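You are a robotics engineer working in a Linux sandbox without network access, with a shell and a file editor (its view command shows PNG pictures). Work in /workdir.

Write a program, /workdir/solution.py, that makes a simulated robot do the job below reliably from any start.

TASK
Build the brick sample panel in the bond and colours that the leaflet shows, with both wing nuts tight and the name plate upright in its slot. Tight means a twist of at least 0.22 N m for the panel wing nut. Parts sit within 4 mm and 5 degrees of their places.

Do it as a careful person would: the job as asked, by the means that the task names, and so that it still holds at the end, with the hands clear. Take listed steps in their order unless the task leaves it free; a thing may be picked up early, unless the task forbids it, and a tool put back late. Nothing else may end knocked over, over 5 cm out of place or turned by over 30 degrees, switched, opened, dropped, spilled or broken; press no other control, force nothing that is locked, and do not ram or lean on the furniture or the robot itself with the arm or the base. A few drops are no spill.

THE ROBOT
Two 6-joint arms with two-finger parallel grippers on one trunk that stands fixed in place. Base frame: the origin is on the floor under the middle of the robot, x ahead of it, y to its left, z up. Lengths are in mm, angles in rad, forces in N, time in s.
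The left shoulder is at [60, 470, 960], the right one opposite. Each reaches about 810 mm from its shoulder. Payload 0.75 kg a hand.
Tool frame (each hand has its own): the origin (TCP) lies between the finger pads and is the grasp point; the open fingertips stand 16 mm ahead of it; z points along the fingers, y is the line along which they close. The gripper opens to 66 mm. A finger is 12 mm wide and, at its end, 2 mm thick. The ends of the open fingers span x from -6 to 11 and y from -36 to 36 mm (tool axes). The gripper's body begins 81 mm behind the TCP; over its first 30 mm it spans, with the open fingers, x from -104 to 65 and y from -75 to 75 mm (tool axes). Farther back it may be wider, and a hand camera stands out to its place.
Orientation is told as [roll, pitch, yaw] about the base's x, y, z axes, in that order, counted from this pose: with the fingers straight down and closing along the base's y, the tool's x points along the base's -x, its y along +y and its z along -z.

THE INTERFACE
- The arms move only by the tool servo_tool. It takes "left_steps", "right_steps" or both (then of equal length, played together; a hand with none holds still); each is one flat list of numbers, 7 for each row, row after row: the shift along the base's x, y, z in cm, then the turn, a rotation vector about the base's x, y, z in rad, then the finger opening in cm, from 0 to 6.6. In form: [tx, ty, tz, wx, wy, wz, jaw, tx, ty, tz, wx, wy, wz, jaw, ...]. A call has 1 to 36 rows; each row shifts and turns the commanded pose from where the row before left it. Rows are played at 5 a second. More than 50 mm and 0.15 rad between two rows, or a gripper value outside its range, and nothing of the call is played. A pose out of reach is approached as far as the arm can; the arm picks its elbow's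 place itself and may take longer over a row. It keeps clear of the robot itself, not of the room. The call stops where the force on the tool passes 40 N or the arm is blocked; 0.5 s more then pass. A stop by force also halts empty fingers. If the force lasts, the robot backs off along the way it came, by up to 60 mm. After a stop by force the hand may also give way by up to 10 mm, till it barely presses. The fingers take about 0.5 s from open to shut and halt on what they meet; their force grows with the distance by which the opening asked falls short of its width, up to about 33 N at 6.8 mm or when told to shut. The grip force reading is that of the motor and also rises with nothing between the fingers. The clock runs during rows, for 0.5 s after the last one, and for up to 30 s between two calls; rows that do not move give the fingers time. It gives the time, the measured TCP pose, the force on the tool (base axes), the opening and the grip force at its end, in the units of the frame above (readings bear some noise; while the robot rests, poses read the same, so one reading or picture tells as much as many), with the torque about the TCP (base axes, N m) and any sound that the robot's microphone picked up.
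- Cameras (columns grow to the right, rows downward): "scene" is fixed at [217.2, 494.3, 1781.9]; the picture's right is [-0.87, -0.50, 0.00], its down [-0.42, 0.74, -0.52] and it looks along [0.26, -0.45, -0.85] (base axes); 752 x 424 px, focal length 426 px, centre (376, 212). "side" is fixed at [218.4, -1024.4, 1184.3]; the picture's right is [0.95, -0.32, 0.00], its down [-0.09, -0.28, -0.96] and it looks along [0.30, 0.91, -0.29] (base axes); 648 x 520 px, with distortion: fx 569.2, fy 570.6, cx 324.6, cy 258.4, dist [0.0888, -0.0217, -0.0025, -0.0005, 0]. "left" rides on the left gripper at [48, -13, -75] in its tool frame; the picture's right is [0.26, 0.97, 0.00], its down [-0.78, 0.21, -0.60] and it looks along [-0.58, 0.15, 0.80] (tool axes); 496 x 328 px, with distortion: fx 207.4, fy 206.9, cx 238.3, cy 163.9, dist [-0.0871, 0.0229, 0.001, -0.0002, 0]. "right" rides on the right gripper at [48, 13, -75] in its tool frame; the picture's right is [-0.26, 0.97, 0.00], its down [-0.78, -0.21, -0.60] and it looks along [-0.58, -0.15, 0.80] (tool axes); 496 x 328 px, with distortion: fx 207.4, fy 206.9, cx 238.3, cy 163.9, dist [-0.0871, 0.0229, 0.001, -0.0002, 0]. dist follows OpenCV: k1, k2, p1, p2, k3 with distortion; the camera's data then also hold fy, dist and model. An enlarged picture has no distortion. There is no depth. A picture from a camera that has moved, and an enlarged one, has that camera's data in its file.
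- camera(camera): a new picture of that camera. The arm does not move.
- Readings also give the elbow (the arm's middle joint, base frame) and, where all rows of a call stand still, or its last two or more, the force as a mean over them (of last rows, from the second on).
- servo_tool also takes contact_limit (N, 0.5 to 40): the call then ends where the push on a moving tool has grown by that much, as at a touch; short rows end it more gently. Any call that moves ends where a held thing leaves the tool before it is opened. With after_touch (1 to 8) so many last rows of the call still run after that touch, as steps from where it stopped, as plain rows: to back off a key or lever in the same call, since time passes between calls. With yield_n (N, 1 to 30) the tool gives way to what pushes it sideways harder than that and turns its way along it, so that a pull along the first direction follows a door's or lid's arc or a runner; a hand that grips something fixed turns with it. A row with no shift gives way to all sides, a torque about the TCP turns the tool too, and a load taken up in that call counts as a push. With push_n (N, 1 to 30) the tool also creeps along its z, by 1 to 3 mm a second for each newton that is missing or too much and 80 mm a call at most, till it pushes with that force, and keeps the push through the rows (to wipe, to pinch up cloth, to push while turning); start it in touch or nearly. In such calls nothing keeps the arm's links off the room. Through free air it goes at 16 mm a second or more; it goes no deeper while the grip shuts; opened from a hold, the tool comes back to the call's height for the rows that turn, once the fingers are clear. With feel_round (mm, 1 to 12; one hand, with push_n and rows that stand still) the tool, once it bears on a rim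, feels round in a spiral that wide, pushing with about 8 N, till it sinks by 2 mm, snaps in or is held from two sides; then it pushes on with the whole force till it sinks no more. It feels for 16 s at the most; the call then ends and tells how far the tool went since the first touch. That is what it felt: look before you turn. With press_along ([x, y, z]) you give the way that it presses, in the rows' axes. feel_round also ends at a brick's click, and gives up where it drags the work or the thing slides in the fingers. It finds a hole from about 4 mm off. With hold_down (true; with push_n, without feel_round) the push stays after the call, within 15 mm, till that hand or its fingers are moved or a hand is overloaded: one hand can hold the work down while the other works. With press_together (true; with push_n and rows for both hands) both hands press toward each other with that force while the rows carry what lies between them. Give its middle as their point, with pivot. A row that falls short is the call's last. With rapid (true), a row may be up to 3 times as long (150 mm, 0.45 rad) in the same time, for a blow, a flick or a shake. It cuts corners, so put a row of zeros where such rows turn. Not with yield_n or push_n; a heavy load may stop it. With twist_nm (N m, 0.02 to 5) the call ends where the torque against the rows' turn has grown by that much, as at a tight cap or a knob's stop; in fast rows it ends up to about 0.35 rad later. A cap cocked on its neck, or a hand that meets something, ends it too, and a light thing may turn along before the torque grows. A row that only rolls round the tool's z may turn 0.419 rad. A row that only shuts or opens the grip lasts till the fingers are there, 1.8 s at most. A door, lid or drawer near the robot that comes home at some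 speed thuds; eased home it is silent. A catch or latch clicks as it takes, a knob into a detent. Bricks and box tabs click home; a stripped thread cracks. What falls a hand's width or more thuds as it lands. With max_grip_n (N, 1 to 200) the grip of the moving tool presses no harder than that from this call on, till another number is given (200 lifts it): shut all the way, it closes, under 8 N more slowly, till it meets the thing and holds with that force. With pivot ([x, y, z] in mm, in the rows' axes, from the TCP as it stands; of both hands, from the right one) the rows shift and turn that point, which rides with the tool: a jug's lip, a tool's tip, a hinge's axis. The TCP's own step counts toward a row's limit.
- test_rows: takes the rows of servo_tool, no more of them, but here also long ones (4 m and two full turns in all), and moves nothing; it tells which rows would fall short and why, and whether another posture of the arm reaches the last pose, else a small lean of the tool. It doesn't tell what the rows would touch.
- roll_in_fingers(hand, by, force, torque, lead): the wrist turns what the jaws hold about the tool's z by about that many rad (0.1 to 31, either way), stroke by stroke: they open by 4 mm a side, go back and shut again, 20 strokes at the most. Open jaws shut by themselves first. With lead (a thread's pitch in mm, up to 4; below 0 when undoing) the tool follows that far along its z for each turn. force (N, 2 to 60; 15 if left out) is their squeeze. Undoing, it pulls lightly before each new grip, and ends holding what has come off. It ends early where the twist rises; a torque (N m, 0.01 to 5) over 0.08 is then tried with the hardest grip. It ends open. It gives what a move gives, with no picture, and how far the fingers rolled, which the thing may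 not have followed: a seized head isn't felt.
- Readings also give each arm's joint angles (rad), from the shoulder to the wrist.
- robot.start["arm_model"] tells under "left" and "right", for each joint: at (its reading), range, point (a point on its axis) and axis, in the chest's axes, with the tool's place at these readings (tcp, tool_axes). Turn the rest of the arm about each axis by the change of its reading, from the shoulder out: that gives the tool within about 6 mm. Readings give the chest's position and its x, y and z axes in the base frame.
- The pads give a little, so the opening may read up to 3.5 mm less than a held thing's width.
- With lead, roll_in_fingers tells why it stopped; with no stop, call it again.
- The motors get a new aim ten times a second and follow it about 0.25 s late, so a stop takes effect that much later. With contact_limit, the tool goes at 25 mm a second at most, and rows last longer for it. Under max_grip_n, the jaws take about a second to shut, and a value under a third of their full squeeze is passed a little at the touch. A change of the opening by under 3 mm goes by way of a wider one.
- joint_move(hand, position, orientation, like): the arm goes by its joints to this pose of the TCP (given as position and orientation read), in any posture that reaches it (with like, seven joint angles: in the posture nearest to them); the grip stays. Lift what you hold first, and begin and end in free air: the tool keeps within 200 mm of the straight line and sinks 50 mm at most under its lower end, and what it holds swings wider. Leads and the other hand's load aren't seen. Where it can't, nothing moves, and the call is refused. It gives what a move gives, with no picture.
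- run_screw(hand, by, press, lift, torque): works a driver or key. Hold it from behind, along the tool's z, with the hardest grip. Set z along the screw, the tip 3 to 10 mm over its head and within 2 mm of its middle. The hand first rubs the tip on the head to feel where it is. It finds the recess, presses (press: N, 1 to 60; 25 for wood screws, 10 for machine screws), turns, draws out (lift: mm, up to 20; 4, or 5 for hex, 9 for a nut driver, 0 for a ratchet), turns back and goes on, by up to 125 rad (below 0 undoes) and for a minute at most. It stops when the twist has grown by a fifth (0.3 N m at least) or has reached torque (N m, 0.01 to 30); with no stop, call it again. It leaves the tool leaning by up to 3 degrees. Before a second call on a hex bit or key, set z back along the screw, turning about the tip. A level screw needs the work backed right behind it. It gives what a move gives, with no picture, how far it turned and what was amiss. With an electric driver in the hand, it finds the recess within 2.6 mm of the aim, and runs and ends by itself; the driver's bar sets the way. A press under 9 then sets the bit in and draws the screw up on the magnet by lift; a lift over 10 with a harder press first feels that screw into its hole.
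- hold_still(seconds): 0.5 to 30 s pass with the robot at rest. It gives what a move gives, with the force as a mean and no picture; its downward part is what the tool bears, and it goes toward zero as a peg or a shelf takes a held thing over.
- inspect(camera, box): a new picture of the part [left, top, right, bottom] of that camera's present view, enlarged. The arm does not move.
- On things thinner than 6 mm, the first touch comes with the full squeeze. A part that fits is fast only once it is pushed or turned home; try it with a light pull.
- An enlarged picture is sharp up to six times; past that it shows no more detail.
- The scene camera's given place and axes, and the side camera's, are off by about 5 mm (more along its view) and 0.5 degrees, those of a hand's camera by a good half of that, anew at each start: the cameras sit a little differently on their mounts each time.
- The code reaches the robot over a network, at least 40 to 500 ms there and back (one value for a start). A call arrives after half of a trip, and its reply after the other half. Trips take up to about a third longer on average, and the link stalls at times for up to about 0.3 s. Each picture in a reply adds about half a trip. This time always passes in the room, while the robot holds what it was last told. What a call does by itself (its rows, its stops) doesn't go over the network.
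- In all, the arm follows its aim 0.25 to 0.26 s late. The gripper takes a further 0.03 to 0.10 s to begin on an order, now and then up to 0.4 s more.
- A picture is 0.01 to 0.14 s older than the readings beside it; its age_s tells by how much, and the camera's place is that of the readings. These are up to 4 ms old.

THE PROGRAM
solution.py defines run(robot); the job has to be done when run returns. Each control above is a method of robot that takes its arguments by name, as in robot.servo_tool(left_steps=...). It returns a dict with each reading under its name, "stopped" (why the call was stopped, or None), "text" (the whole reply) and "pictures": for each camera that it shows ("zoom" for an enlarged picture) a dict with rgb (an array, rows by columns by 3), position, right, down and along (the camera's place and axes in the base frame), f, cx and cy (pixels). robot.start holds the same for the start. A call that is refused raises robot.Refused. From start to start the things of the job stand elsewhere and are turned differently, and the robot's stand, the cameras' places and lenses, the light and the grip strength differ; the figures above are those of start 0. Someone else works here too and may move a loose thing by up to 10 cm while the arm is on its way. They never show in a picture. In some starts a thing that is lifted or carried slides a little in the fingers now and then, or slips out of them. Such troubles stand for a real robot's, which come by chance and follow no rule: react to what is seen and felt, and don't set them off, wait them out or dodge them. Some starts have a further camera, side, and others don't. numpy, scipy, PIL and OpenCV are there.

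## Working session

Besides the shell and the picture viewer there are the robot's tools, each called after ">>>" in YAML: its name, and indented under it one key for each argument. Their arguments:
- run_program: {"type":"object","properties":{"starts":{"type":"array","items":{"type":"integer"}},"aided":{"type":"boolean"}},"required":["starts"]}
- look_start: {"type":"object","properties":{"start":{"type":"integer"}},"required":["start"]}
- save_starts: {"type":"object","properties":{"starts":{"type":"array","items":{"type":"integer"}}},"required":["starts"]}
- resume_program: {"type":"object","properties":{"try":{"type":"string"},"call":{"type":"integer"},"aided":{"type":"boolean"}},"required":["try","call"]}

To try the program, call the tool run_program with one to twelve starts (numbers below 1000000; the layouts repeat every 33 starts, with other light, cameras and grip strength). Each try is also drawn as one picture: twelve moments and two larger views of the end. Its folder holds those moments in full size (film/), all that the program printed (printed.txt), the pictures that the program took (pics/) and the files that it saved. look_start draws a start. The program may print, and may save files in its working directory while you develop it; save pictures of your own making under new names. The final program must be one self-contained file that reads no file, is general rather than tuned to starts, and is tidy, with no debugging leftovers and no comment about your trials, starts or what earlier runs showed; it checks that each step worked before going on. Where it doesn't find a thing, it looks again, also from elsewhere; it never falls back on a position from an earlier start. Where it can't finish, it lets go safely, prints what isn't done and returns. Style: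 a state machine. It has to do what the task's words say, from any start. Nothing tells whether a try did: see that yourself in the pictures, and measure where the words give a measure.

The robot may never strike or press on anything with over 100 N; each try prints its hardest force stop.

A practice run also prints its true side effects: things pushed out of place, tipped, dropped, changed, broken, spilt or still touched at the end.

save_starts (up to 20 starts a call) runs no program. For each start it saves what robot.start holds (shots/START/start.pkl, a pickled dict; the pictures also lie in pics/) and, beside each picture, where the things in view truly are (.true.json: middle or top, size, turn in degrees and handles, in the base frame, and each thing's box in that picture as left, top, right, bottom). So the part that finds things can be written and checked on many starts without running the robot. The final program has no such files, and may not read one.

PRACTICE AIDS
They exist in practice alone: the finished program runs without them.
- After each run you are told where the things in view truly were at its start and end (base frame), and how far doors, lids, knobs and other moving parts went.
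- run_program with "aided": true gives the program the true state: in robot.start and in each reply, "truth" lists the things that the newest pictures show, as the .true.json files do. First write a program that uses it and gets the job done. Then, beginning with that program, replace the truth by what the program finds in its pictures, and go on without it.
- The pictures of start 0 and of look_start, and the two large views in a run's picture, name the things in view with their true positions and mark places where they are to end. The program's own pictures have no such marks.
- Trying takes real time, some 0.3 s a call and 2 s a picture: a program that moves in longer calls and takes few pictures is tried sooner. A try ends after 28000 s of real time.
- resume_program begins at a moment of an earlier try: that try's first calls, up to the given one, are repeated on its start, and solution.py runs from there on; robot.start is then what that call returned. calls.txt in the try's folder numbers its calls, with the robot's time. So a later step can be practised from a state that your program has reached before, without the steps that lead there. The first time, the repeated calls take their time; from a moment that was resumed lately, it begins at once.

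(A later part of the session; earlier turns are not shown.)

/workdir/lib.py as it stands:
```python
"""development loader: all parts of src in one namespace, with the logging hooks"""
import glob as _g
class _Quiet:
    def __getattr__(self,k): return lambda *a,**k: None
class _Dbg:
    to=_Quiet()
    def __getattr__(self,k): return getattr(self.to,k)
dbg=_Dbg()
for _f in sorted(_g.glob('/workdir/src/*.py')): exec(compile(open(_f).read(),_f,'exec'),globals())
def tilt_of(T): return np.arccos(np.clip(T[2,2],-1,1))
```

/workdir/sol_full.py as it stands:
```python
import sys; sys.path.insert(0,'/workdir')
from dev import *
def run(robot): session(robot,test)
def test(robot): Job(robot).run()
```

```bash
cd /workdir && cat src/74_plate* src/76_nuts* src/80_job* && cat sol_full.py dev.py ed.py build.py
```

```text
# The name plate. The panel leaves no room for an upright hand, so the plate goes into the mouth of its slot
# leaning and with one corner first; the near finger then stands it up, and it drops in.
PLATE_DIP,FORK=4*DEG,14.
def plate_grips(hand,tilts,along,depth):
    return [top_grip(PLATE_HEIGHT,depth,-hand.side*tilt*DEG,-hand.side*camera_side,along*hand.side) for tilt in tilts for camera_side in (1,-1)]
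def pick_from_holder(hand,plate):
    """Takes the plate with the least lean that reaches it, and draws it out along that lean."""
    for lean,upright in itertools.product(np.array([0,5,10,12,14,17])*DEG,plate_grips(hand,(30,25,35),36,10)):
        grip=turned(upright,ry(-lean),(PLATE_HEIGHT-6)*EZ); T=plate.pose@grip
        if hand.room_at([T,back(T,30),back(T,60),shifted(T,20*EZ)],jaw_for(plate,grip),[plate],0.3)>2:
            return pick(hand,plate,grip,[plate.pose[:3,:3]@[-(14+z)*np.tan(lean),0,z] for z in (2,18)])
    raise Trouble('the name plate cannot be reached')

class PlateStep(Step):
    """The hand on the holder's side passes the plate to the other one, which reaches the slot better."""
    def __init__(self,world):
        super().__init__(world,'plate','the name plate'); self.lean=self.grip=None
    def seat(self): return self.world.base.pose@place(SLOT_X,0,FOOT_THICK)
    def leaning(self,lean,x,y,z,dip=0.):
        """The plate's pose when its near lower corner on the right is at x, y, z from the right end of the slot's mouth."""
        return self.seat()@frame(ry(-lean)@rx(dip),(x,y-SLOT_LENGTH/2,z+SLOT_TOP-FOOT_THICK))@frame(p=(PLATE_THICK/2,PLATE_LENGTH/2,0))
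    def at(self,x,y,z,dip): return self.leaning(self.lean,x,y,z,dip)@inverse(self.part.local)
    def corners(self):
        """The x, y and z of both near lower corners, in the same measure."""
        ends=[[-PLATE_THICK/2,y,0] for y in (-PLATE_LENGTH/2,PLATE_LENGTH/2)]
        return (apply(inverse(self.seat())@self.part.pose,ends)-[0,-SLOT_LENGTH/2,SLOT_TOP-FOOT_THICK]).T
    def least_lean(self,grip):
        for lean in np.arange(14,37,2)*DEG:
            poses=[self.leaning(lean,*at)@grip for at in ((2,6,25,PLATE_DIP),(2,6,-4,PLATE_DIP),(-4,-2,-6),(FORK/2-3+34*np.sin(lean),1,-5))]
            if self.hand.room_at(poses,FORK+4,[self.part])>3: return lean
        return np.inf
    def fetch(self):
        self.hand,self.part=self.world.hands['right'],self.stock()[0]; hand,giver,plate=self.hand,self.hand.other,self.part
        pick_from_holder(giver,plate); spot=frame(ry(-15*DEG),(450,0,850)); shown=room_needed(giver,[spot@inverse(plate.local)],True)
        def fits(grip): return all(room_between(own,balls)>4 for own in room_needed(hand,[spot@grip]) for balls in shown)
        hand_over(giver,spot,min(plate_grips(hand,(20,15,25,30),28,13),key=lambda grip:self.least_lean(grip)+(not fits(grip))))
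    def focus(self): return apply(self.seat(),[0,0,30]),170
    def fit(self):
        hand=self.hand; self.lean=self.least_lean(inverse(self.part.local)); dbg.say('lean',self.lean/DEG)
        if self.lean==np.inf: raise Trouble('the name plate cannot be set in with this grip')
        middle=apply(self.seat(),[0,0,25]); points=middle+[[0,y,z] for y in (-50,0,50) for z in (0,40)]
        watch(hand.other,points,middle+[-130,130,110],room_needed(hand,[self.at(2,6,z,PLATE_DIP) for z in (0,60,120)]))
        hand.travel(self.at(2,6,25,PLATE_DIP))
        for _ in range(3):
            self.part.loosen(pad_doubt(inverse(self.part.local),2,1.5)); self.look(); dbg.true(self.part,'hover')
            hand.settle(self.at(2,6,6,PLATE_DIP),tolerance=1,tries=3); self.look()
            if self.land(): return self.stand_up()
            hand.move(self.at(0,3,15,PLATE_DIP),step=6,touch=True)
        raise Trouble('the name plate does not go into its slot')
    def land(self):
        """Draws the low corner into the slot and against its end, and then lets the other corner down."""
        hand=self.hand
        hand.move(self.at(2,6,-3,PLATE_DIP),self.at(-4,6,-6,PLATE_DIP),step=3,touch=True); dbg.say('corner',self.corners()); dbg.state(hand)
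        hand.move(self.at(-4,-4,-6,PLATE_DIP),step=3,touch=True); dbg.say('slid',self.corners()); dbg.state(hand)
        hand.move(self.at(-4,-3,-7,-0.5*DEG),step=3,turn=0.02,touch=True); dbg.say('level',self.corners()); dbg.state(hand)
        self.part.loosen(pad_doubt(inverse(self.part.local),1,1.5)); self.look(); x,_,z=self.corners(); dbg.say('seen',self.corners()); dbg.true(self.part)
        return z.max()<0.3 and x.min()>-5
    def fork(self,x,jaw):
        """The tool's pose with the tip of the near pad at x from the near face of the plate in its place."""
        corner=np.array([TIP_X0 if self.grip[2,0]>0 else TIP_X1,0,TIP_Z]); R=(self.leaning(self.lean,0,0,0)@self.grip)[:3,:3]
        return tool_with(R,corner-np.sign(self.grip[0,1])*jaw/2*EY,apply(self.seat(),[x-PLATE_THICK/2,apply(self.grip,corner)[1],PLATE_HEIGHT-9]))
    def stand_up(self):
        hand=self.hand; self.grip=inverse(self.part.local); here=hand.pose; ahead=shifted(here,3*here[:3,1]*np.sign(here[0,1]))
        let_go(hand,self.seat(),doubt_of((1,1,2),(1.5,5,0.5)),self.world.base)
        hand.play([hand.joints_for(T) for T in (here,ahead,ahead)],[5,FORK,FORK],touch=True)
        hand.move(self.fork(0,FORK),step=3,touch=True); dbg.say('miss',difference(self.fork(0,FORK),hand.pose)[:3])
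        hand.move(back(hand.pose,35),step=12,touch=True)
    def check(self):
        self.find(); shift,turn=self.misfit(); dbg.true(self.part,'stood'); dbg.say('rel',shift,turn/DEG,self.part.match)
        return norm(shift)<3 and norm(turn)<3.5*DEG
# A wing nut. No wrist gets above the rods, so a level hand swings round the rod, a quarter turn at a time,
# with the wings in turn along its fingers and across them.
SWING_LEAN,SWING,SWING_JAW,PITCH,MOST_STROKES=87*DEG,45*DEG,58.,1.25,50
TWIST,SOFT_GRIP,FULL_GRIP=0.3,16.,200.
def bend_wrist(hand,way,jaw):
    """Takes the wrist through its straight posture, in the free air near the hand's home."""
    if hand.wrist!=way:
        q=np.array([0.25,-0.25,2.05,0,0.3*hand.wrist,0]); hand.travel(hand.pose_at(q),jaw)
        hand.play(list(np.linspace(hand.q,hand.q*[1,1,1,1,-1,1],5)[1:]))
    if hand.wrist!=way: raise Trouble(f'the {hand.name} wrist does not bend over')
def rod_foot(hand): return apply(hand.world.base.pose,[0,hand.side*ROD_Y,0])
def facing(hand): return azimuth_to(hand,rod_foot(hand))
def at_wings(hand,swing,height):
    """The level tool round a nut whose underside is at this height, with its pads above the rod's tip."""
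    foot=rod_foot(hand)
    return tool_with(pointing(facing(hand)+swing,SWING_LEAN),[FINGERTIP[0],0,-2],np.r_[foot[:2],max(height+22,foot[2]+ROD_TOP+9.5)])
def nut_grips(leans): return [tool_with(pointing(azimuth,lean*DEG),FINGERTIP-7*EZ,17*EZ) for lean in leans for azimuth in (0,np.pi)]
def hub_grips():
    return [top_grip(HUB_HEIGHT,HUB_HEIGHT-2-5.4*abs(np.sin(tilt)),tilt,side) for tilt in np.array([25,-25,40,-40,0])*DEG for side in (1,-1)]

class NutStep(Step):
    def __init__(self,world,name):
        super().__init__(world,'nut',f'the {name} wing nut'); self.hand=world.hands[name]; self.tight,self.idle_twists=False,[]
    def seat(self): return self.world.base.pose@place(0,self.hand.side*ROD_Y,course_floor(len(COURSES)))
    def focus(self): return rod_foot(self.hand)+ROD_TOP*EZ,90
    def height(self): return self.part.pose[2,3]-self.seat()[2,3]
    def fetch(self):
        nearest=min(self.stock(),key=lambda nut:norm(nut.pose[:3,3]-shoulder(self.hand.side)))
        grips=[grip for grip in nut_grips((48,52,42,36,30)) if self.swing_in(grip)>0]
        self.part=fetch(self.hand,[nearest],grips,lambda hand:nut_grips((30,15,45,0))+hub_grips())
    def on_rod(self,swing,z,grip=None):
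        """The tool's pose when the nut in this grip, or the one that is held, is upright at z over the rod's tip."""
        tip=rod_foot(self.hand)+ROD_TOP*EZ; T=place(*tip+z*EZ)@(inverse(self.part.local) if grip is None else grip)
        return turned(T,rz(facing(self.hand)+swing-np.arctan2(T[1,2],T[0,2])),tip)
    def swing_in(self,grip):
        """How far to each side the hand can swing round the rod in this grip."""
        for swing in np.arange(30,5,-5)*DEG:
            poses=[self.on_rod(swing,z,grip) for z in (20,-8)]+[back(self.on_rod(-swing,-8,grip),distance) for distance in (0,45)]
            if self.hand.room_at(poses,54)>2: return swing
        return 0.
    def fit(self):
        self.start_on_rod(); self.run_down()
    def start_on_rod(self):
        world,hand,nut=self.world,self.hand,self.part; tip=rod_foot(hand)+ROD_TOP*EZ
        swing=self.swing_in(inverse(nut.local)); dbg.say('swing',swing/DEG)
        watch(hand.other,[tip,tip+30*EZ],tip+[-130,-170*hand.side,50],room_needed(hand,[self.on_rod(k*swing,z) for k in (-1,1) for z in (0,60)]))
        hand.travel(self.on_rod(swing,20)); nut.loosen(pad_doubt(inverse(nut.local),2,5)); self.look(); dbg.say('nut',nut.pose[:3,3]-tip,tilt_of(nut.pose)/DEG,nut.match)
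        for _ in range(4):
            hand.settle(self.on_rod(swing,4),[nut.local[:3,3]],0.7,3); self.look(); dbg.say('nut',nut.pose[:3,3]-tip,tilt_of(nut.pose)/DEG,nut.match); hand.settle(self.on_rod(swing,3),[nut.local[:3,3]],0.7,2)
            hand.move(self.on_rod(swing,-9),step=3,touch=True); nut.loosen(pad_doubt(inverse(nut.local),1,3)); self.look(); dbg.say('nut',nut.pose[:3,3]-tip,tilt_of(nut.pose)/DEG,nut.match)
            if nut.pose[2,3]<tip[2]-1.5 and norm(nut.pose[:2,3]-tip[:2])<2.5: break
        else: raise Trouble('the wing nut does not go on its rod')
        hand.move(self.on_rod(-swing,-9),touch=True); dbg.state(hand,'turned')
        let_go(hand,place(*tip-6*EZ,yaw_of(nut.pose)),doubt_of((0.3,0.3,1.5),(1,1,6)),world.base)
        hand.grip(54); hand.move(back(hand.pose,45),step=15,touch=True); self.look(); dbg.say('nut',nut.pose[:3,3]-tip,tilt_of(nut.pose)/DEG,nut.match)
    def run_down(self):
        """Spins the nut down till it stalls, and then turns it on slowly till its twist is felt."""
        hand,nut=self.hand,self.part; stalled=self.tight=False
        hand.other.travel(home(hand.other)); bend_wrist(hand,-1,SWING_JAW)
        hand.travel(back(at_wings(hand,0,nut.pose[2,3]+5),60),SWING_JAW); self.find_nut(); hand.move(at_wings(hand,0,nut.pose[2,3]),step=20)
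        for number in range(MOST_STROKES):
            if stalled:
                self.tight=self.tighten(); hand.grip(SWING_JAW,2,max_grip_n=FULL_GRIP); self.find_nut(); stalled=False
                if self.tight: break
            else:
                stalled=not self.spin(); hand.play([hand.q]*2+self.arc(SWING),SWING_JAW,max_grip_n=FULL_GRIP)
                if stalled or number%8==7:
                    lag=self.find_nut(); stalled=lag>10*DEG or stalled and self.height()<3
        hand.move(back(hand.pose,60),step=20); bend_wrist(hand,1,SWING_JAW)
    def swing(self): return wrap(np.arctan2(*self.hand.pose[1::-1,2])-facing(self.hand))
    def wings(self):
        """A swing at which the wings lie along the fingers."""
        return yaw_of(self.part.pose)+np.pi/2-facing(self.hand)
    def joints_at(self,swing): return self.hand.joints_for(at_wings(self.hand,swing,self.part.pose[2,3]))
    def arc(self,end,turn=0.135):
        qs=list(map(self.joints_at,np.linspace(self.swing(),end,int(abs(end-self.swing())/turn)+2)[1:]))
        if any(q is None for q in qs): raise Trouble(f'the {self.hand.name} hand cannot swing round the rod')
        return qs
    def twist(self): return self.hand.reading('wrist_torque')[2]
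    def note_turn(self,turn):
        self.part.put(self.part.pose@place(0,0,turn*PITCH/2/np.pi,turn),doubt_of((0.2,0.2,0.5),(0.3,0.3,5)),self.world.base)
    def spin(self):
        """One quick stroke; tells whether the nut has followed. Along the wings a soft grip limits the twist, across them the pads slip."""
        hand=self.hand; square=wrap(self.wings()-25*DEG,np.pi/2)+25*DEG; along=abs(wrap(self.wings()-square,np.pi))<np.pi/4
        if abs(self.swing()-min(square,SWING))>5*DEG: hand.play(self.arc(min(square,SWING)))
        dbg.say('start',self.swing()/DEG,square/DEG,along,(hand.pose-at_wings(hand,self.swing(),self.part.pose[2,3]))[:3,3],np.array(hand.reading('wrist_torque'))*100)
        aims=[hand.aim]*2+hand.aims(self.arc(-SWING))[0][1:]
        most=TWIST if along or self.height()>1.2 else TWIST/2
        why=hand.send(aims+aims[-1:],[0]*(len(aims)+1),twist_nm=most,max_grip_n=SOFT_GRIP if along else FULL_GRIP); dbg.state(hand,f'end at {self.swing()/DEG:.0f} {why}')
        if hand.gap<1:
            self.find()
            raise Trouble(f'the fingers have missed {self.name}')
        self.note_turn(self.swing()-square); followed=not why and (hand.gap<WING_THICK-0.15 if along else hand.gap>33)
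        if followed: self.idle_twists.append(self.twist())
        return followed
    def tighten(self):
        """One stroke in small steps, in which the squeeze, too, turns the nut onward; tells whether the nut's twist was felt."""
        hand=self.hand; step=8*DEG; idle=np.median(self.idle_twists or [0.15])
        wide=next((swing for swing in (55*DEG,50*DEG) if all(self.joints_at(k*(swing+DEG)) is not None for k in (-1,1))),SWING)
        wings=(self.wings()+wide-step)%np.pi-wide+step; start=min(wings,wide); along=wings-start<55*DEG
        hand.play(self.arc(start)); hand.grip(0,max_grip_n=SOFT_GRIP if along else FULL_GRIP); dbg.state(hand,f'tighten {wings/DEG:.0f} {start/DEG:.0f} {idle}')
        for swing in np.linspace(start,-wide,int((start+wide)/step)+2)[1:]:
            hand.play(self.arc(swing,0.05),touch=True); dbg.state(hand,f'at {self.swing()/DEG:.0f}')
            if self.twist()-idle>TWIST: break
        self.note_turn(self.swing()-start-(wings-start)*(hand.gap<WING_THICK+4))
        return self.twist()-idle>TWIST
    def find_nut(self):
        """Looks at the nut on its rod; gives the angle by which it is not where the hand has turned it."""
        world,hand,nut=self.world,self.hand,self.part; yaw=yaw_of(nut.pose); doubt=doubt_of((0.2,0.2,0.8),(0.3,0.3,5))
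        poses=[place(*rod_foot(hand)[:2],max(nut.pose[2,3],self.seat()[2,3]),yaw+turn) for turn in np.arange(0,180,15)*DEG]
        nut.put(poses[0],doubt/2,world.base); world.locate(nut,poses,doubt,{hand.name:world.picture(hand.name)})
        dbg.say('height',self.height(),'lag',wrap(yaw_of(nut.pose)-yaw,np.pi)/DEG,nut.match); dbg.true(nut)
        return abs(wrap(yaw_of(nut.pose)-yaw,np.pi))
    def check(self): return self.tight and self.height()<3.5
    def passable(self): return self.tight
    def mend(self): self.run_down()
# The job as a state machine
def panel_steps(world):
    for course,kinds in enumerate(COURSES):
        slips=[SlipStep(world,course,number) for number in range(len(kinds))]
        yield from slips+[RailStep(world,course,slips)]

class Job:
    """Each state is a method that returns the next state. A trouble in any state leads to recover."""
    def __init__(self,robot):
< truncated lines 196-302 >
....1f}',*(('| true',f1(t['centre'],0),wrap(t['yaw']+90,180),t['tilt']) if t and norm(t['centre']-c)<120 else ()))
    def mark(s,obj,tag=''):
        w=getattr(obj,'world',obj); keep=w.robot,w.readings; w.robot=None; w.readings={a:b for a,b in w.readings.items() if a!='pictures'}
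        pickle.dump(obj,open(f'state{s.n:04d}.pkl','wb')); w.robot,w.readings=keep; s.say('MARK',tag,f'real {time.time()-s.t0:.0f}s')
    def rated(s,*a): pass
    def trouble(s,job): s.say('TROUBLE',traceback.format_exc()[-700:])
    def close(s): pickle.dump(s.rec,open('rec.pkl','wb'))
def restore(robot,run,n):
    obj=pickle.load(open(glob.glob(f'/workdir/runs/{run}*/state{n:04d}.pkl')[0],'rb')); w=getattr(obj,'world',obj); w.robot=robot
    if 'left_position' in robot.start: w.readings=robot.start
    dbg.to.n=n; return obj
def session(robot,f):
    dbg.to=Log(); dbg.to.truth=robot.start.get('truth')
    try: f(robot)
    except Exception: dbg.say(traceback.format_exc()[-900:]); dbg.to.w and dbg.mark(dbg.to.w,'crash')
    finally: dbg.close()
def populate(w,truth,doubt=1.0):
    pl=[t for t in truth if t['name']=='name plate'][0]['centre']; B=place(pl[0]-20,pl[1]-335,740)
    w.base=w.add('base',B,lying(0.3,0.03)); w.table.parent,w.table.offset=w.base,np.eye(4); w.add('leaflet',place(35,-290,0),lying(15,2),w.base); rank={}
    for t in sorted(truth,key=lambda t:t['centre'][0]):
        T=place(*t['centre'][:2],740,wrap(np.radians(t['yaw']+90),np.pi)); left=t['centre'][1]>0; d=lying(0.4*doubt,0.35*doubt)
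        if t['name']=='brick slip':
            k=rank[left]=rank.get(left,-1)+1; w.add('full '+(['buff','brown','brown'],['brown','red','brown'])[left][k],T,d)
        if t['name']=='half brick slip': w.add('half '+('red' if left else 'buff'),T,d)
        if t['name']=='joint rail': w.add('rail',T,d)
        if t['name']=='name plate': w.add('plate',frame(p=HOLDER_FLOOR*EZ),doubt_of((0.4,0.7,0.2),(0.1,2,0.4)),w.add('holder',T,d))
        if t['name']=='panel wing nut': w.add('nut',T,d)
def begin(robot):
    w=World(robot); populate(w,robot.start['truth'])
    for h in w.hands.values(): w.learn(h.name,w.lenses[h.name],h.fingers)
    for n in w.lenses: w.learn(n,w.lenses[n])
    for h in w.hands.values(): h.take_over()
    return w,w.hands['left'],w.hands['right']
def last(k=-1): return sorted(glob.glob('/workdir/runs/*'))[k]
def rundir(run): return last() if run=='-' else glob.glob(f'/workdir/runs/{run}*')[0]
def load(run,i):
    d=pickle.load(open(f'{rundir(run)}/shot{i:03d}.pkl','rb')); v=View.__new__(View); v.__dict__.update(d['view']); v.rgb=v.rgb.astype(np.float32); d['view']=v; return d
def draw(view,eye,scene,scale=1.5,edges=True,gain=1,black=False):
    im=cv2.resize(np.clip(view.rgb[:,:,::-1]*gain,0,255).astype(np.uint8),None,fx=scale,fy=scale,interpolation=cv2.INTER_CUBIC if scale>1 else cv2.INTER_AREA)
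    if edges:
        p=Pieces(view,eye,scene,range(len(scene)))
        if len(p):
            for n,h,k in zip(p.middle,p.half,matches(*p.steps(4,3))):
                a,b=[tuple((((view.pixel(n+s*h*0.6)+0.5)*scale-0.5)*16).astype(int)) for s in (-1,1)]
                cv2.line(im,a,b,(0,255,0) if k>0.25 else (255,0,255),1,cv2.LINE_AA,4)
    if black:
        px=np.mgrid[2:view.size[0]:6,2:view.size[1]:6].reshape(2,-1).T; k=cast(scene,eye[:3,3],view.rays(eye,px))[1]
        for kind,col in (('black',(0,128,255)),('paper',(255,128,0))):
            for q in px[k==PAINT[kind]]: cv2.circle(im,tuple((q*scale).astype(int)),1,col,-1)
    return im
class Fake:
    """offline robot that only has a start"""
    def __init__(s,n): s.start=pickle.load(open(f'/workdir/shots/{n}/start.pkl','rb')); s.truth=[]; seen=set(); [ (s.truth.append(t),seen.add(str(t['centre']))) for f in sorted(glob.glob(f'/workdir/shots/{n}/pics/*.true.json')) for t in json.load(open(f))['things'] if str(t['centre']) not in seen]

def offline(quiet=False):
    """no robot: the joints go where they are told, and what is believed is true"""
    class Off(Log):
        def __init__(s): s.n=0; s.t=0; s.truth=None; s.rec=[]; s.w=None; s.looks=0
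        def say(s,*a):
            if not quiet: print(f'{s.t:.0f}s',*[f1(x) if isinstance(x,np.ndarray) else round(x,2) if isinstance(x,float) else x for x in a])
        def mark(s,*a): pass
        def snap(s,*a,**k): pass
        def true(s,*a): pass
        def state(s,*a): pass
        def trouble(s,job): print(traceback.format_exc()[-700:])
        def close(s): pass
    dbg.to=Off()
    def send(h,aims,jaws,**o):
        r=h.world.readings=dict(h.world.readings); dbg.to.t+=0.7+0.2*len(h.rows(aims,jaws)); r['time']+=1; h.aim,h.jaw=aims[-1],jaws[-1]; gap=h.jaw; dbg.to.w=h.world
        for t in h.world.things:
            if t.kind.split()[0] in MASS:
                T=inverse(t.pose)@h.pose; line=apply(T,FINGERTIP-4*EZ+np.arange(-35,35,0.25)[:,None]*EY)
                inside=((line>t.shape.low)&(line<t.shape.high)).all(1)
                if inside[90:190].any(): gap=max(gap,inside.sum()/4,20 if t.kind[:4]=='half' else 0)
        r[h.name+'_finger_gap']=gap
    def play(h,qs,jaw=None,touch=False,**o):
        aims=list(qs); h.aim=h.q; h.world.readings=dict(h.world.readings); h.world.readings[h.name+'_joint angles']=np.insert(qs[-1],2,0)
        return send(h,aims,np.broadcast_to(h.jaw if jaw is None else jaw,len(qs)))
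    def learn(w,*a,**k):
        dbg.to.looks+=1
        for t in w.things: t.match=0.7
        return 0.7
    def locate(w,thing,poses,doubt,views): thing.match=0.7
    lib.hue_of=lambda *a:None
    World.locate=locate
    Hand.come_to_rest=lambda h:None
    Hand.send,Hand.play,Hand.take_over,World.learn,World.picture=send,play,lambda h:None,learn,lambda *a,**k:None
def fake_world(n):
    r=Fake(n); w=World(r); populate(w,r.truth); return w,w.hands['left'],w.hands['right']

def ld(run,i):
    d=pickle.load(open(f'/workdir/runs/{run}/shot{i:03d}.pkl','rb')); v=View.__new__(View); v.__dict__.update(d['view']); v.rgb=v.rgb.astype(np.float32); d['view']=v; return d
def sub(name,old,new,count=1):
    import glob
    p=glob.glob(f'/workdir/src/{name}*')[0]; s=open(p).read()
    assert s.count(old)>=1,(name,old)
    assert count!=1 or s.count(old)==1,('many',name,old)
    open(p,'w').write(s.replace(old,new))
def cut(name,start,end,new):
    import glob
    p=glob.glob(f'/workdir/src/{name}*')[0]; s=open(p).read(); a=s.index(start); b=s.index(end,a) if end else len(s)
    open(p,'w').write(s[:a]+new+s[b:])
"""src/*.py -> one formatted file without the logging hooks.  build.py [out]"""
import ast,glob,io,re,sys,textwrap,tokenize,collections
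W=120; P=ast._Precedence
class Strip(ast.NodeTransformer):
    def visit_Expr(s,n):
        v=n.value
        return None if isinstance(v,ast.Call) and isinstance(v.func,ast.Attribute) and getattr(v.func.value,'id','')=='dbg' else n
def names(n): return {ast.unparse(x) for x in ast.walk(n) if isinstance(x,(ast.Name,ast.Attribute))}
def split_assign(n):
    if isinstance(n,ast.Assign) and len(n.targets)==1 and isinstance(n.targets[0],ast.Tuple) and isinstance(n.value,ast.Tuple):
        T,V=n.targets[0].elts,n.value.elts
        if len(T)==len(V) and not any(isinstance(x,ast.Starred) for x in T+V) and all(isinstance(t,ast.Name) or len(T)<3 or not any(isinstance(c,ast.Call) for v in V for c in ast.walk(v)) for t in T):
            if all(isinstance(t,ast.Name) or not any(isinstance(c,ast.Call) for v in V[i+1:] for c in ast.walk(v)) for i,t in enumerate(T)) and not any(ast.unparse(t) in names(v) for i,t in enumerate(T) for v in V[i+1:]):
                return [ast.copy_location(ast.Assign([t],v),n) for t,v in zip(T,V)]
    return [n]
def tidy(node,depth=0):
    for field in ('body','orelse','finalbody','handlers'):
        body=getattr(node,field,None)
        if isinstance(body,list):
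            new=[]
            for n in body:
                tidy(n,depth+1); new+=split_assign(n) if isinstance(n,ast.Assign) and (depth==0 or len(ast.unparse(n))+4*depth>96) else [n]
            setattr(node,field,new)
class U(ast._Unparser):
    def visit_Return(s,n):
        if n.value: s.set_precedence(P.TUPLE,n.value)
        super().visit_Return(n)
    def visit_Assign(s,n):
        if isinstance(n.targets[0],ast.Tuple): s.set_precedence(P.TUPLE,n.value)
        super().visit_Assign(n)
    def visit_Call(s,n):
        if len(n.args)==1 and isinstance(n.args[0],ast.GeneratorExp) and not n.keywords:
            s.set_precedence(P.ATOM,n.func); s.traverse(n.func); s.traverse(n.args[0])
        else: super().visit_Call(n)
    def visit_BoolOp(s,n):
        op=s.boolops[n.op.__class__.__name__]; pr=s.boolop_precedence[op]
        with s.require_parens(pr,n):
            def one(v): s.set_precedence(P.NOT,v); s.traverse(v)
            s.interleave(lambda:s.write(f' {op} '),one,n.values)
def tokens(text):
    out=[]; skip=0
    for t in tokenize.generate_tokens(io.StringIO('('+text+')').readline):
        if t.type==tokenize.FSTRING_START:
            skip+=1
            if skip==1: a=t.start[1]-1
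        elif t.type==tokenize.FSTRING_END:
            skip-=1
            if skip==0: out.append(('str',a,t.end[1]-1))
        elif not skip and t.string.strip(): out.append((t.string,t.start[1]-1,t.end[1]-1))
    return out[1:-1]
def scan(text):
    """top-level break points by priority, and top-level bracket pairs"""
    d=0; breaks=collections.defaultdict(list); pairs=[]; toks=tokens(text); comp=False; lam=False; loop=False
    for i,(t,a,b) in enumerate(toks):
        if t in '([{' :
            if d==0: o=a
            d+=1
        elif t in ')]}':
            d-=1
            if d==0: pairs.append((o,a))
        elif d==0:
            spaced=text[a-1:a]==' ' and text[b:b+1]==' '
            if t=='lambda': lam=True
            elif t==':' and lam: lam=False
            elif lam: pass
            elif t=='for': comp=loop=True; breaks[0].append(a)
            elif t=='in' and loop: loop=False
            elif t=='if' and comp: breaks[0].append(a)
            elif t==',' and not loop: breaks[1].append(b)
            elif t=='else': breaks[2].append(a)
            elif t=='if': breaks[2.5].append(a)
            elif t=='or': breaks[3].append(a)
            elif t=='and': breaks[4].append(a)
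            elif t in ('<','>','<=','>=','==','!=') : breaks[5].append(a)
            elif t in ('|','&') and spaced: breaks[6].append(a)
            elif t in ('+','-') and spaced: breaks[7].append(a)
            elif t in ('*','/','@') and spaced: breaks[8].append(a)
    return breaks,pairs
def packed(text,ind):
    """the inside of a bracket"""
    if ind+len(text)<=W: return [' '*ind+text]
    breaks,_=scan(text.rstrip(','))
    if not breaks: return opened(text,ind)
    cuts=[0]+breaks[min(breaks)]+[len(text)]; lines=[]; cur=''
    for a,b in zip(cuts,cuts[1:]):
        if cur and ind+len((cur+text[a:b]).strip())>W: lines.append(cur.strip()); cur=''
        cur+=text[a:b]
    lines.append(cur.strip())
    return sum(([' '*ind+l] if ind+len(l)<=W else packed(l,ind) if len(lines)>1 and scan(l.rstrip(','))[0] and not l.startswith(('for ','if ','else ','or ','and ')) else opened(l,ind) for l in lines),[])
def opened(text,ind):
    _,pairs=scan(text); best=None
    for a,b in pairs:
        if b>a+1 and ind+a+1<=W and ind+len(text)-b<=W:
            lines=[' '*ind+text[:a+1]]+packed(text[a+1:b],ind+4)+[' '*ind+text[b:]]; key=(max(map(len,lines))>W,len(lines),a-b)
            if best is None or key<best[0]: best=key,lines
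    return best[1] if best else [' '*ind+text]
def fold(line):
    if len(line)<=W: return [line]
    text=line.lstrip(); ind=len(line)-len(text)
    if text.startswith('"""'): return textwrap.wrap(text,W,initial_indent=' '*ind,subsequent_indent=' '*ind)
    options=[opened(text,ind)]; m=re.match(r'(return|if|elif|while) ',text); start=m.end() if m else None
    if start is None:
        d=0
        for t,a,b in tokens(text):
            d+=(t in '([{')-(t in ')]}')
            if d==0 and t in ('=','+=','-=','&=','*='): start=b+1
    if start and not text.startswith(('def ','for ')):
        tail=':' if text.endswith(':') else ''; body=text[start:len(text)-len(tail)]; breaks=scan(body)[0]
        if breaks: options.insert(0 if min(breaks)<5 else 1,[' '*ind+text[:start]+'(']+packed(body,ind+4)+[' '*ind+')'+tail])
    return min(options,key=lambda lines:(max(map(len,lines))>W,len(lines)-1.5*(lines is options[0])))
def build():
    out=[]; whole=[]
    for f in sorted(glob.glob('/workdir/src/*.py')):
        src=open(f).read(); tree=Strip().visit(ast.parse(src)); tidy(tree); whole+=tree.body
        head=' '.join(l[2:] for l in src.split('\n') if l.startswith('# ')); last=None
        if head: out+=['','']+textwrap.wrap(head,W,initial_indent='# ',subsequent_indent='# ')+['']
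        for n in tree.body:
            big=isinstance(n,(ast.FunctionDef,ast.ClassDef))
            if isinstance(n,ast.Expr): out+=src[:src.index('"""',3)+3].split('\n')+['']; continue
            if big or last: out+=['','']
            if isinstance(n,ast.Import) and n.names[0].name=='cv2': out.append('')
            lines=U().visit(n).strip('\n').split('\n'); nested=[]
            for i,l in enumerate(lines):
                ind=len(l)-len(l.lstrip())
                if l and nested and ind<=nested[-1]:
                    while nested and ind<=nested[-1]: nested.pop()
                    if out[-1]: out.append('')
                if l.lstrip().startswith('def '): nested.append(ind)
                if not l and lines[i-1].endswith(':'): continue
                out+=fold(l)
            last=big
    text=re.sub(r'\n{4,}','\n\n\n','\n'.join(out))+'\n'
    def plain(t):
        for n in ast.walk(t):
            if isinstance(n,ast.Expr) and isinstance(n.value,ast.Constant): n.value.value=' '.join(n.value.value.split())
        return ast.dump(t)
    assert plain(ast.parse(text))==plain(ast.Module(whole,[])),'changed'
    assert 'dbg' not in text
    tree=ast.parse(text); used=collections.Counter(n.id if isinstance(n,ast.Name) else n.attr for n in ast.walk(tree) if isinstance(n,(ast.Name,ast.Attribute)) and isinstance(n.ctx,ast.Load))
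    for n in ast.walk(tree):
        if isinstance(n,(ast.FunctionDef,ast.ClassDef)) and not used[n.name] and n.name[:2]!='__': print('unused',n.name)
        if isinstance(n,(ast.Name,ast.Attribute)) and isinstance(n.ctx,ast.Store) and not used[k:=getattr(n,'id',None) or n.attr] and k!='_': print('unused',k)
        if isinstance(n,ast.FunctionDef):
            load={x.id for x in ast.walk(n) if isinstance(x,ast.Name) and isinstance(x.ctx,ast.Load)}
            for k in {x.id for x in ast.walk(n) if isinstance(x,ast.Name) and isinstance(x.ctx,ast.Store)}|{a.arg for a in n.args.args}:
                if k not in load|{'_','self'}: print('unused in',n.name,k)
    print(len(text.split('\n')),'lines; too long:',[i+1 for i,l in enumerate(text.split('\n')) if len(l)>W])
    return text
if __name__=='__main__': open(sys.argv[1] if len(sys.argv)>1 else '/workdir/clean.py','w').write(build())
```

```bash
cd /workdir && cat src/80_job* && cat sol_full.py lib.py && head -c 5000 dev.py; cat ov; cat t17.py
```

```text
# The job as a state machine
def panel_steps(world):
    for course,kinds in enumerate(COURSES):
        slips=[SlipStep(world,course,number) for number in range(len(kinds))]
        yield from slips+[RailStep(world,course,slips)]

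class Job:
    """Each state is a method that returns the next state. A trouble in any state leads to recover."""
    def __init__(self,robot):
        self.world=world=World(robot); self.troubles=0
        self.steps=[*panel_steps(world),PlateStep(world),NutStep(world,'right'),NutStep(world,'left')]
    @property
    def step(self): return self.steps[0]
    def run(self):
        state=self.start
        while state is not None:
            try: dbg.say('STATE',state.__name__,self.steps and self.step.name); state=state()
            except (Trouble,self.world.robot.Refused) as trouble:
                print(f'Trouble: {trouble}'); dbg.trouble(self); state=self.after_trouble(state)
        for step in self.steps: print(f'Not done: {step.name}')
    def after_trouble(self,state):
        if state in (self.give_up,self.finish): return self.finish if state==self.give_up else None
        self.troubles+=1; self.step.troubles+=1
        return self.recover if self.step.troubles<=4 and self.troubles<=12 else self.give_up
    def start(self):
        for hand in self.world.hands.values():
            self.world.learn(hand.name,self.world.lenses[hand.name],hand.fingers); hand.take_over()
        return self.survey
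    def survey(self):
        survey(self.world)
        return self.choose
    def choose(self):
        if not self.steps: return self.finish
        part=self.step.part
        if part not in self.world.things: return self.review if self.step.below else self.fetch
        return self.check if part.parent is self.world.base else self.fit if part.parent is self.step.hand else self.fetch
    def review(self):
        """Before a rail goes on, looks whether its slips still stand, and takes up again the step of one that does not."""
        self.world.look('scene',*self.step.focus()); dbg.say('review',*[step.part.match for step in self.step.below])
        doubtful=[step for step in self.step.below if step.part.match is not None and step.part.match<0.18]
        self.step.below=[]; self.steps[:0]=doubtful
        return self.choose
    def fetch(self):
        self.step.fetch()
        return self.fit
    def fit(self):
        self.step.fit()
        return self.check
    def check(self):
        if not self.step.check():
            if self.step.mends<2: return self.mend
            if not self.step.passable(): return self.give_up
        self.steps.pop(0); dbg.mark(self.world)
        return self.choose
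    def mend(self):
        self.step.mends+=1; self.step.mend()
        return self.check
    def recover(self):
        """Keeps a part that is still held for fitting, for another try; else clears the hands and looks over the table."""
        for hand in self.world.hands.values(): drop_lost(hand)
        step=self.step
        if step.part is not None and step.part.parent in (step.hand,self.world.base) and step.part in self.world.things: return self.choose
        for hand in self.world.hands.values(): clear(hand)
        return self.survey
    def give_up(self):
        for hand in self.world.hands.values(): drop_lost(hand); clear(hand)
        return self.finish
    def finish(self):
        for hand in self.world.hands.values(): hand.travel(home(hand))
        return None

def drop_lost(hand):
    """Forgets a thing that has left the fingers."""
    if has_lost(hand): hand.world.things.remove(hand.held); hand.load=0.; hand.grip(10)
def clear(hand):
    """Leaves a hand empty, a little back from where it was and with its wrist bent the usual way."""
    if hand.held is not None: set_aside(hand,lambda spot:True)
    elif hand.jaw==0 and hand.gap>1.5: hand.grip(hand.gap+14)
    if hand.clearance()(hand.q)<10: hand.move(back(hand.pose,40),step=15,touch=True)
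    bend_wrist(hand,1,None)
def run(robot): Job(robot).run()
import sys; sys.path.insert(0,'/workdir')
from dev import *
def run(robot): session(robot,test)
def test(robot): Job(robot).run()
"""development loader: all parts of src in one namespace, with the logging hooks"""
import glob as _g
class _Quiet:
    def __getattr__(self,k): return lambda *a,**k: None
class _Dbg:
    to=_Quiet()
    def __getattr__(self,k): return getattr(self.to,k)
dbg=_Dbg()
for _f in sorted(_g.glob('/workdir/src/*.py')): exec(compile(open(_f).read(),_f,'exec'),globals())
def tilt_of(T): return np.arccos(np.clip(T[2,2],-1,1))
import lib,pickle,time,glob,json,os,traceback
from lib import *
np.set_printoptions(precision=2,suppress=True,linewidth=220)
def f1(a,n=1): return '['+' '.join(f'{v:.{n}f}' for v in np.ravel(a))+']'
class Log:
    def __init__(s,n=0,pics=True): s.f=open('log.txt','w'); s.n=n; s.k=0; s.rec=[]; s.truth=None; s.t=0; s.pics=pics; s.t0=time.time(); s.pic=None; s.w=None
    def say(s,*a): print(f'#{s.n} {s.t:.0f}s',*[f1(x) if isinstance(x,np.ndarray) else round(x,2) if isinstance(x,float) else x for x in a],file=s.f,flush=True)
    def called(s,w,c,a,r):
        s.n+=1; s.t=r.get('time',s.t); s.w=w
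        if r.get('truth'): s.truth=r['truth']
        for p in r.get('pictures',{}).values(): s.pic=p
        extra=[l for l in r['text'].split('\n') if not l.startswith(('time','left_','right_','chest','pictures','truth','left joints','right joints','taken','stops so')) and 'an f, cx' not in l]
        if extra: s.say('TEXT',str(extra)[:260])
    def keep(s,w,name,view,tag=''):
        d=dict(view=view.__dict__|{'rgb':view.rgb.astype(np.uint8)},cam=name,tag=tag,eye=w.cameras[name].pose,scene=[(b.kind,b.pose) for b in w.bodies()],truth=s.truth,
            r={a:b for a,b in w.readings.items() if a not in('pictures','text','arm_model','truth')},n=s.n,load={h:w.hands[h].load for h in SIDE})
        pickle.dump(d,open(f'shot{s.k:03d}.pkl','wb')); s.k+=1; return s.k-1
    def fitted(s,n,size): s.fit=n,size
    def learnt(s,w,name,view,start,quality):
        n,size=getattr(s,'fit',(0,0))
        k=s.keep(w,name,view); now=w.mean; B=[w.hands[h] for h in SIDE if h==name]+[t for t in w.things if t.parent in w.hands.values()]
        after=[b.pose for b in B]; w.mean=start; before=[b.pose for b in B]; w.mean=now
        s.say('look',k,name,f'q{quality:.2f} n{n} x{size:.1f}',*[f"{getattr(b,'kind','hand')}{f1(difference(a,c)[:3])}{f1(difference(a,c)[3:]/DEG)}"+(f' m{b.match:.2f}' if getattr(b,'match',None) is not None else '') for b,a,c in zip(B,before,after)])
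    def played(s,h,start,qs,direction,touch,why):
        s.rec.append(dict(h=h.name,start=start,goal=qs[-1],q=h.q,aim=h.aim,d=direction,touch=touch,why=why,load=h.load,n=len(qs),F=h.reading('force'),M=h.reading('wrist_torque'),lag=h.lag.copy()))
    def snap(s,w,name,at=None,span=None,tag=''): s.say('snap',s.keep(w,name,w.picture(name,None if at is None else np.array(at,float),span),tag),name,tag)
    def state(s,h,tag=''): s.say(tag,h.name,h.pose[:3,3],'q',f1(h.q,2),'F',f1(h.reading('force')),'M',f1(h.reading('wrist_torque'),2),'gap',h.gap,h.reading('gripper_force'))
    def true(s,thing,tag=''):
        c=apply(thing.pose,(thing.shape.low+thing.shape.high)/2); name={'full':'brick slip','half':'half brick slip','rail':'joint rail','plate':'name plate','nut':'panel wing nut'}[thing.kind.split()[0]]
        t=min([t for t in s.truth or [] if t['name']==name],key=lambda t:norm(t['centre']-c),default=None)
        s.say(tag,thing.kind,'est',c,f'yaw {yaw_of(thing.pose)/DEG:.1f} tilt {tilt_of(thing.pose)/DEG:.1f}',*(('| true',f1(t['centre'],0),wrap(t['yaw']+90,180),t['tilt']) if t and norm(t['centre']-c)<120 else ()))
    def mark(s,obj,tag=''):
        w=getattr(obj,'world',obj); keep=w.robot,w.readings; w.robot=None; w.readings={a:b for a,b in w.readings.items() if a!='pictures'}
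        pickle.dump(obj,open(f'state{s.n:04d}.pkl','wb')); w.robot,w.readings=keep; s.say('MARK',tag,f'real {time.time()-s.t0:.0f}s')
    def rated(s,*a): pass
    def trouble(s,job): s.say('TROUBLE',traceback.format_exc()[-700:])
    def close(s): pickle.dump(s.rec,open('rec.pkl','wb'))
def restore(robot,run,n):
    obj=pickle.load(open(glob.glob(f'/workdir/runs/{run}*/state{n:04d}.pkl')[0],'rb')); w=getattr(obj,'world',obj); w.robot=robot
    if 'left_position' in robot.start: w.readings=robot.start
    dbg.to.n=n; return obj
def session(robot,f):
    dbg.to=Log(); dbg.to.truth=robot.start.get('truth')
    try: f(robot)
    except Exception: dbg.say(traceback.format_exc()[-900:]); dbg.to.w and dbg.mark(dbg.to.w,'crash')
    finally: dbg.close()
def populate(w,truth,doubt=1.0):
    pl=[t for t in truth if t['name']=='name plate'][0]['centre']; B=place(pl[0]-20,pl[1]-335,740)
    w.base=w.add('base',B,lying(0.3,0.03)); w.table.parent,w.table.offset=w.base,np.eye(4); w.add('leaflet',place(35,-290,0),lying(15,2),w.base); rank={}
    for t in sorted(truth,key=lambda t:t['centre'][0]):
        T=place(*t['centre'][:2],740,wrap(np.radians(t['yaw']+90),np.pi)); left=t['centre'][1]>0; d=lying(0.4*doubt,0.35*doubt)
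        if t['name']=='brick slip':
            k=rank[left]=rank.get(left,-1)+1; w.add('full '+(['buff','brown','brown'],['brown','red','brown'])[left][k],T,d)
        if t['name']=='half brick slip': w.add('half '+('red' if left else 'buff'),T,d)
        if t['name']=='joint rail': w.add('rail',T,d)
        if t['name']=='name plate': w.add('plate',frame(p=HOLDER_FLOOR*EZ),doubt_of((0.4,0.7,0.2),(0.1,2,0.4)),w.add('holder',T,d))
        if t['name']=='panel wing nut': w.add('nut',T,d)
def begi#!/bin/bash
# overview of a run's log
d=$(ls -d /workdir/runs/${1:-*}* | tail -1)
grep -nE "MARK|STATE (rec|mend|give|fetch|fin)|TROUBLE|Trouble:|rel |pick|TEXT|missing|landed|RESYNC|RELOC|review " $d/log.txt | cut -c1-${2:-190}
from dev import *
import sys,io,contextlib
offline(True)
def spin(s):
    s.hand.play(s.arc(SWING)); s.hand.play(s.arc(-SWING)); s.part.put(s.seat(),doubt_of(0.2,0.2),s.world.base); return False
def tighten(s): s.hand.play(s.arc(-SWING)); return True
NutStep.spin,NutStep.tighten=spin,tighten
said=[]
dbg.to.say=lambda *a: said.append(a)
for n in map(int,sys.argv[1:]):
    t0=time.time(); dbg.to.t=0; dbg.to.looks=0; said.clear()
    r=Fake(n); r.Refused=KeyError; job=Job(r); w=job.world; populate(w,r.truth)
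    if len(loose(w,['nut']))<2: w.add('nut',place(672,292,740,0.6) if n%2 else place(530,450,740,-0.6),lying(1,1))
    Job.survey=lambda j:j.choose; Job.start=lambda j:j.choose
    print('=====',n,dict(missing(w)),w.base.pose[:2,3]); job.run()
    print(f'sim {dbg.to.t:.0f} looks {dbg.to.looks} cpu {time.time()-t0:.0f} picks',sum(a[0]=='pick' for a in said),[a[1] for a in said if a[0]=='pick' and (a[1]=='DRAW' or a[-1]>4)],flush=True)
```

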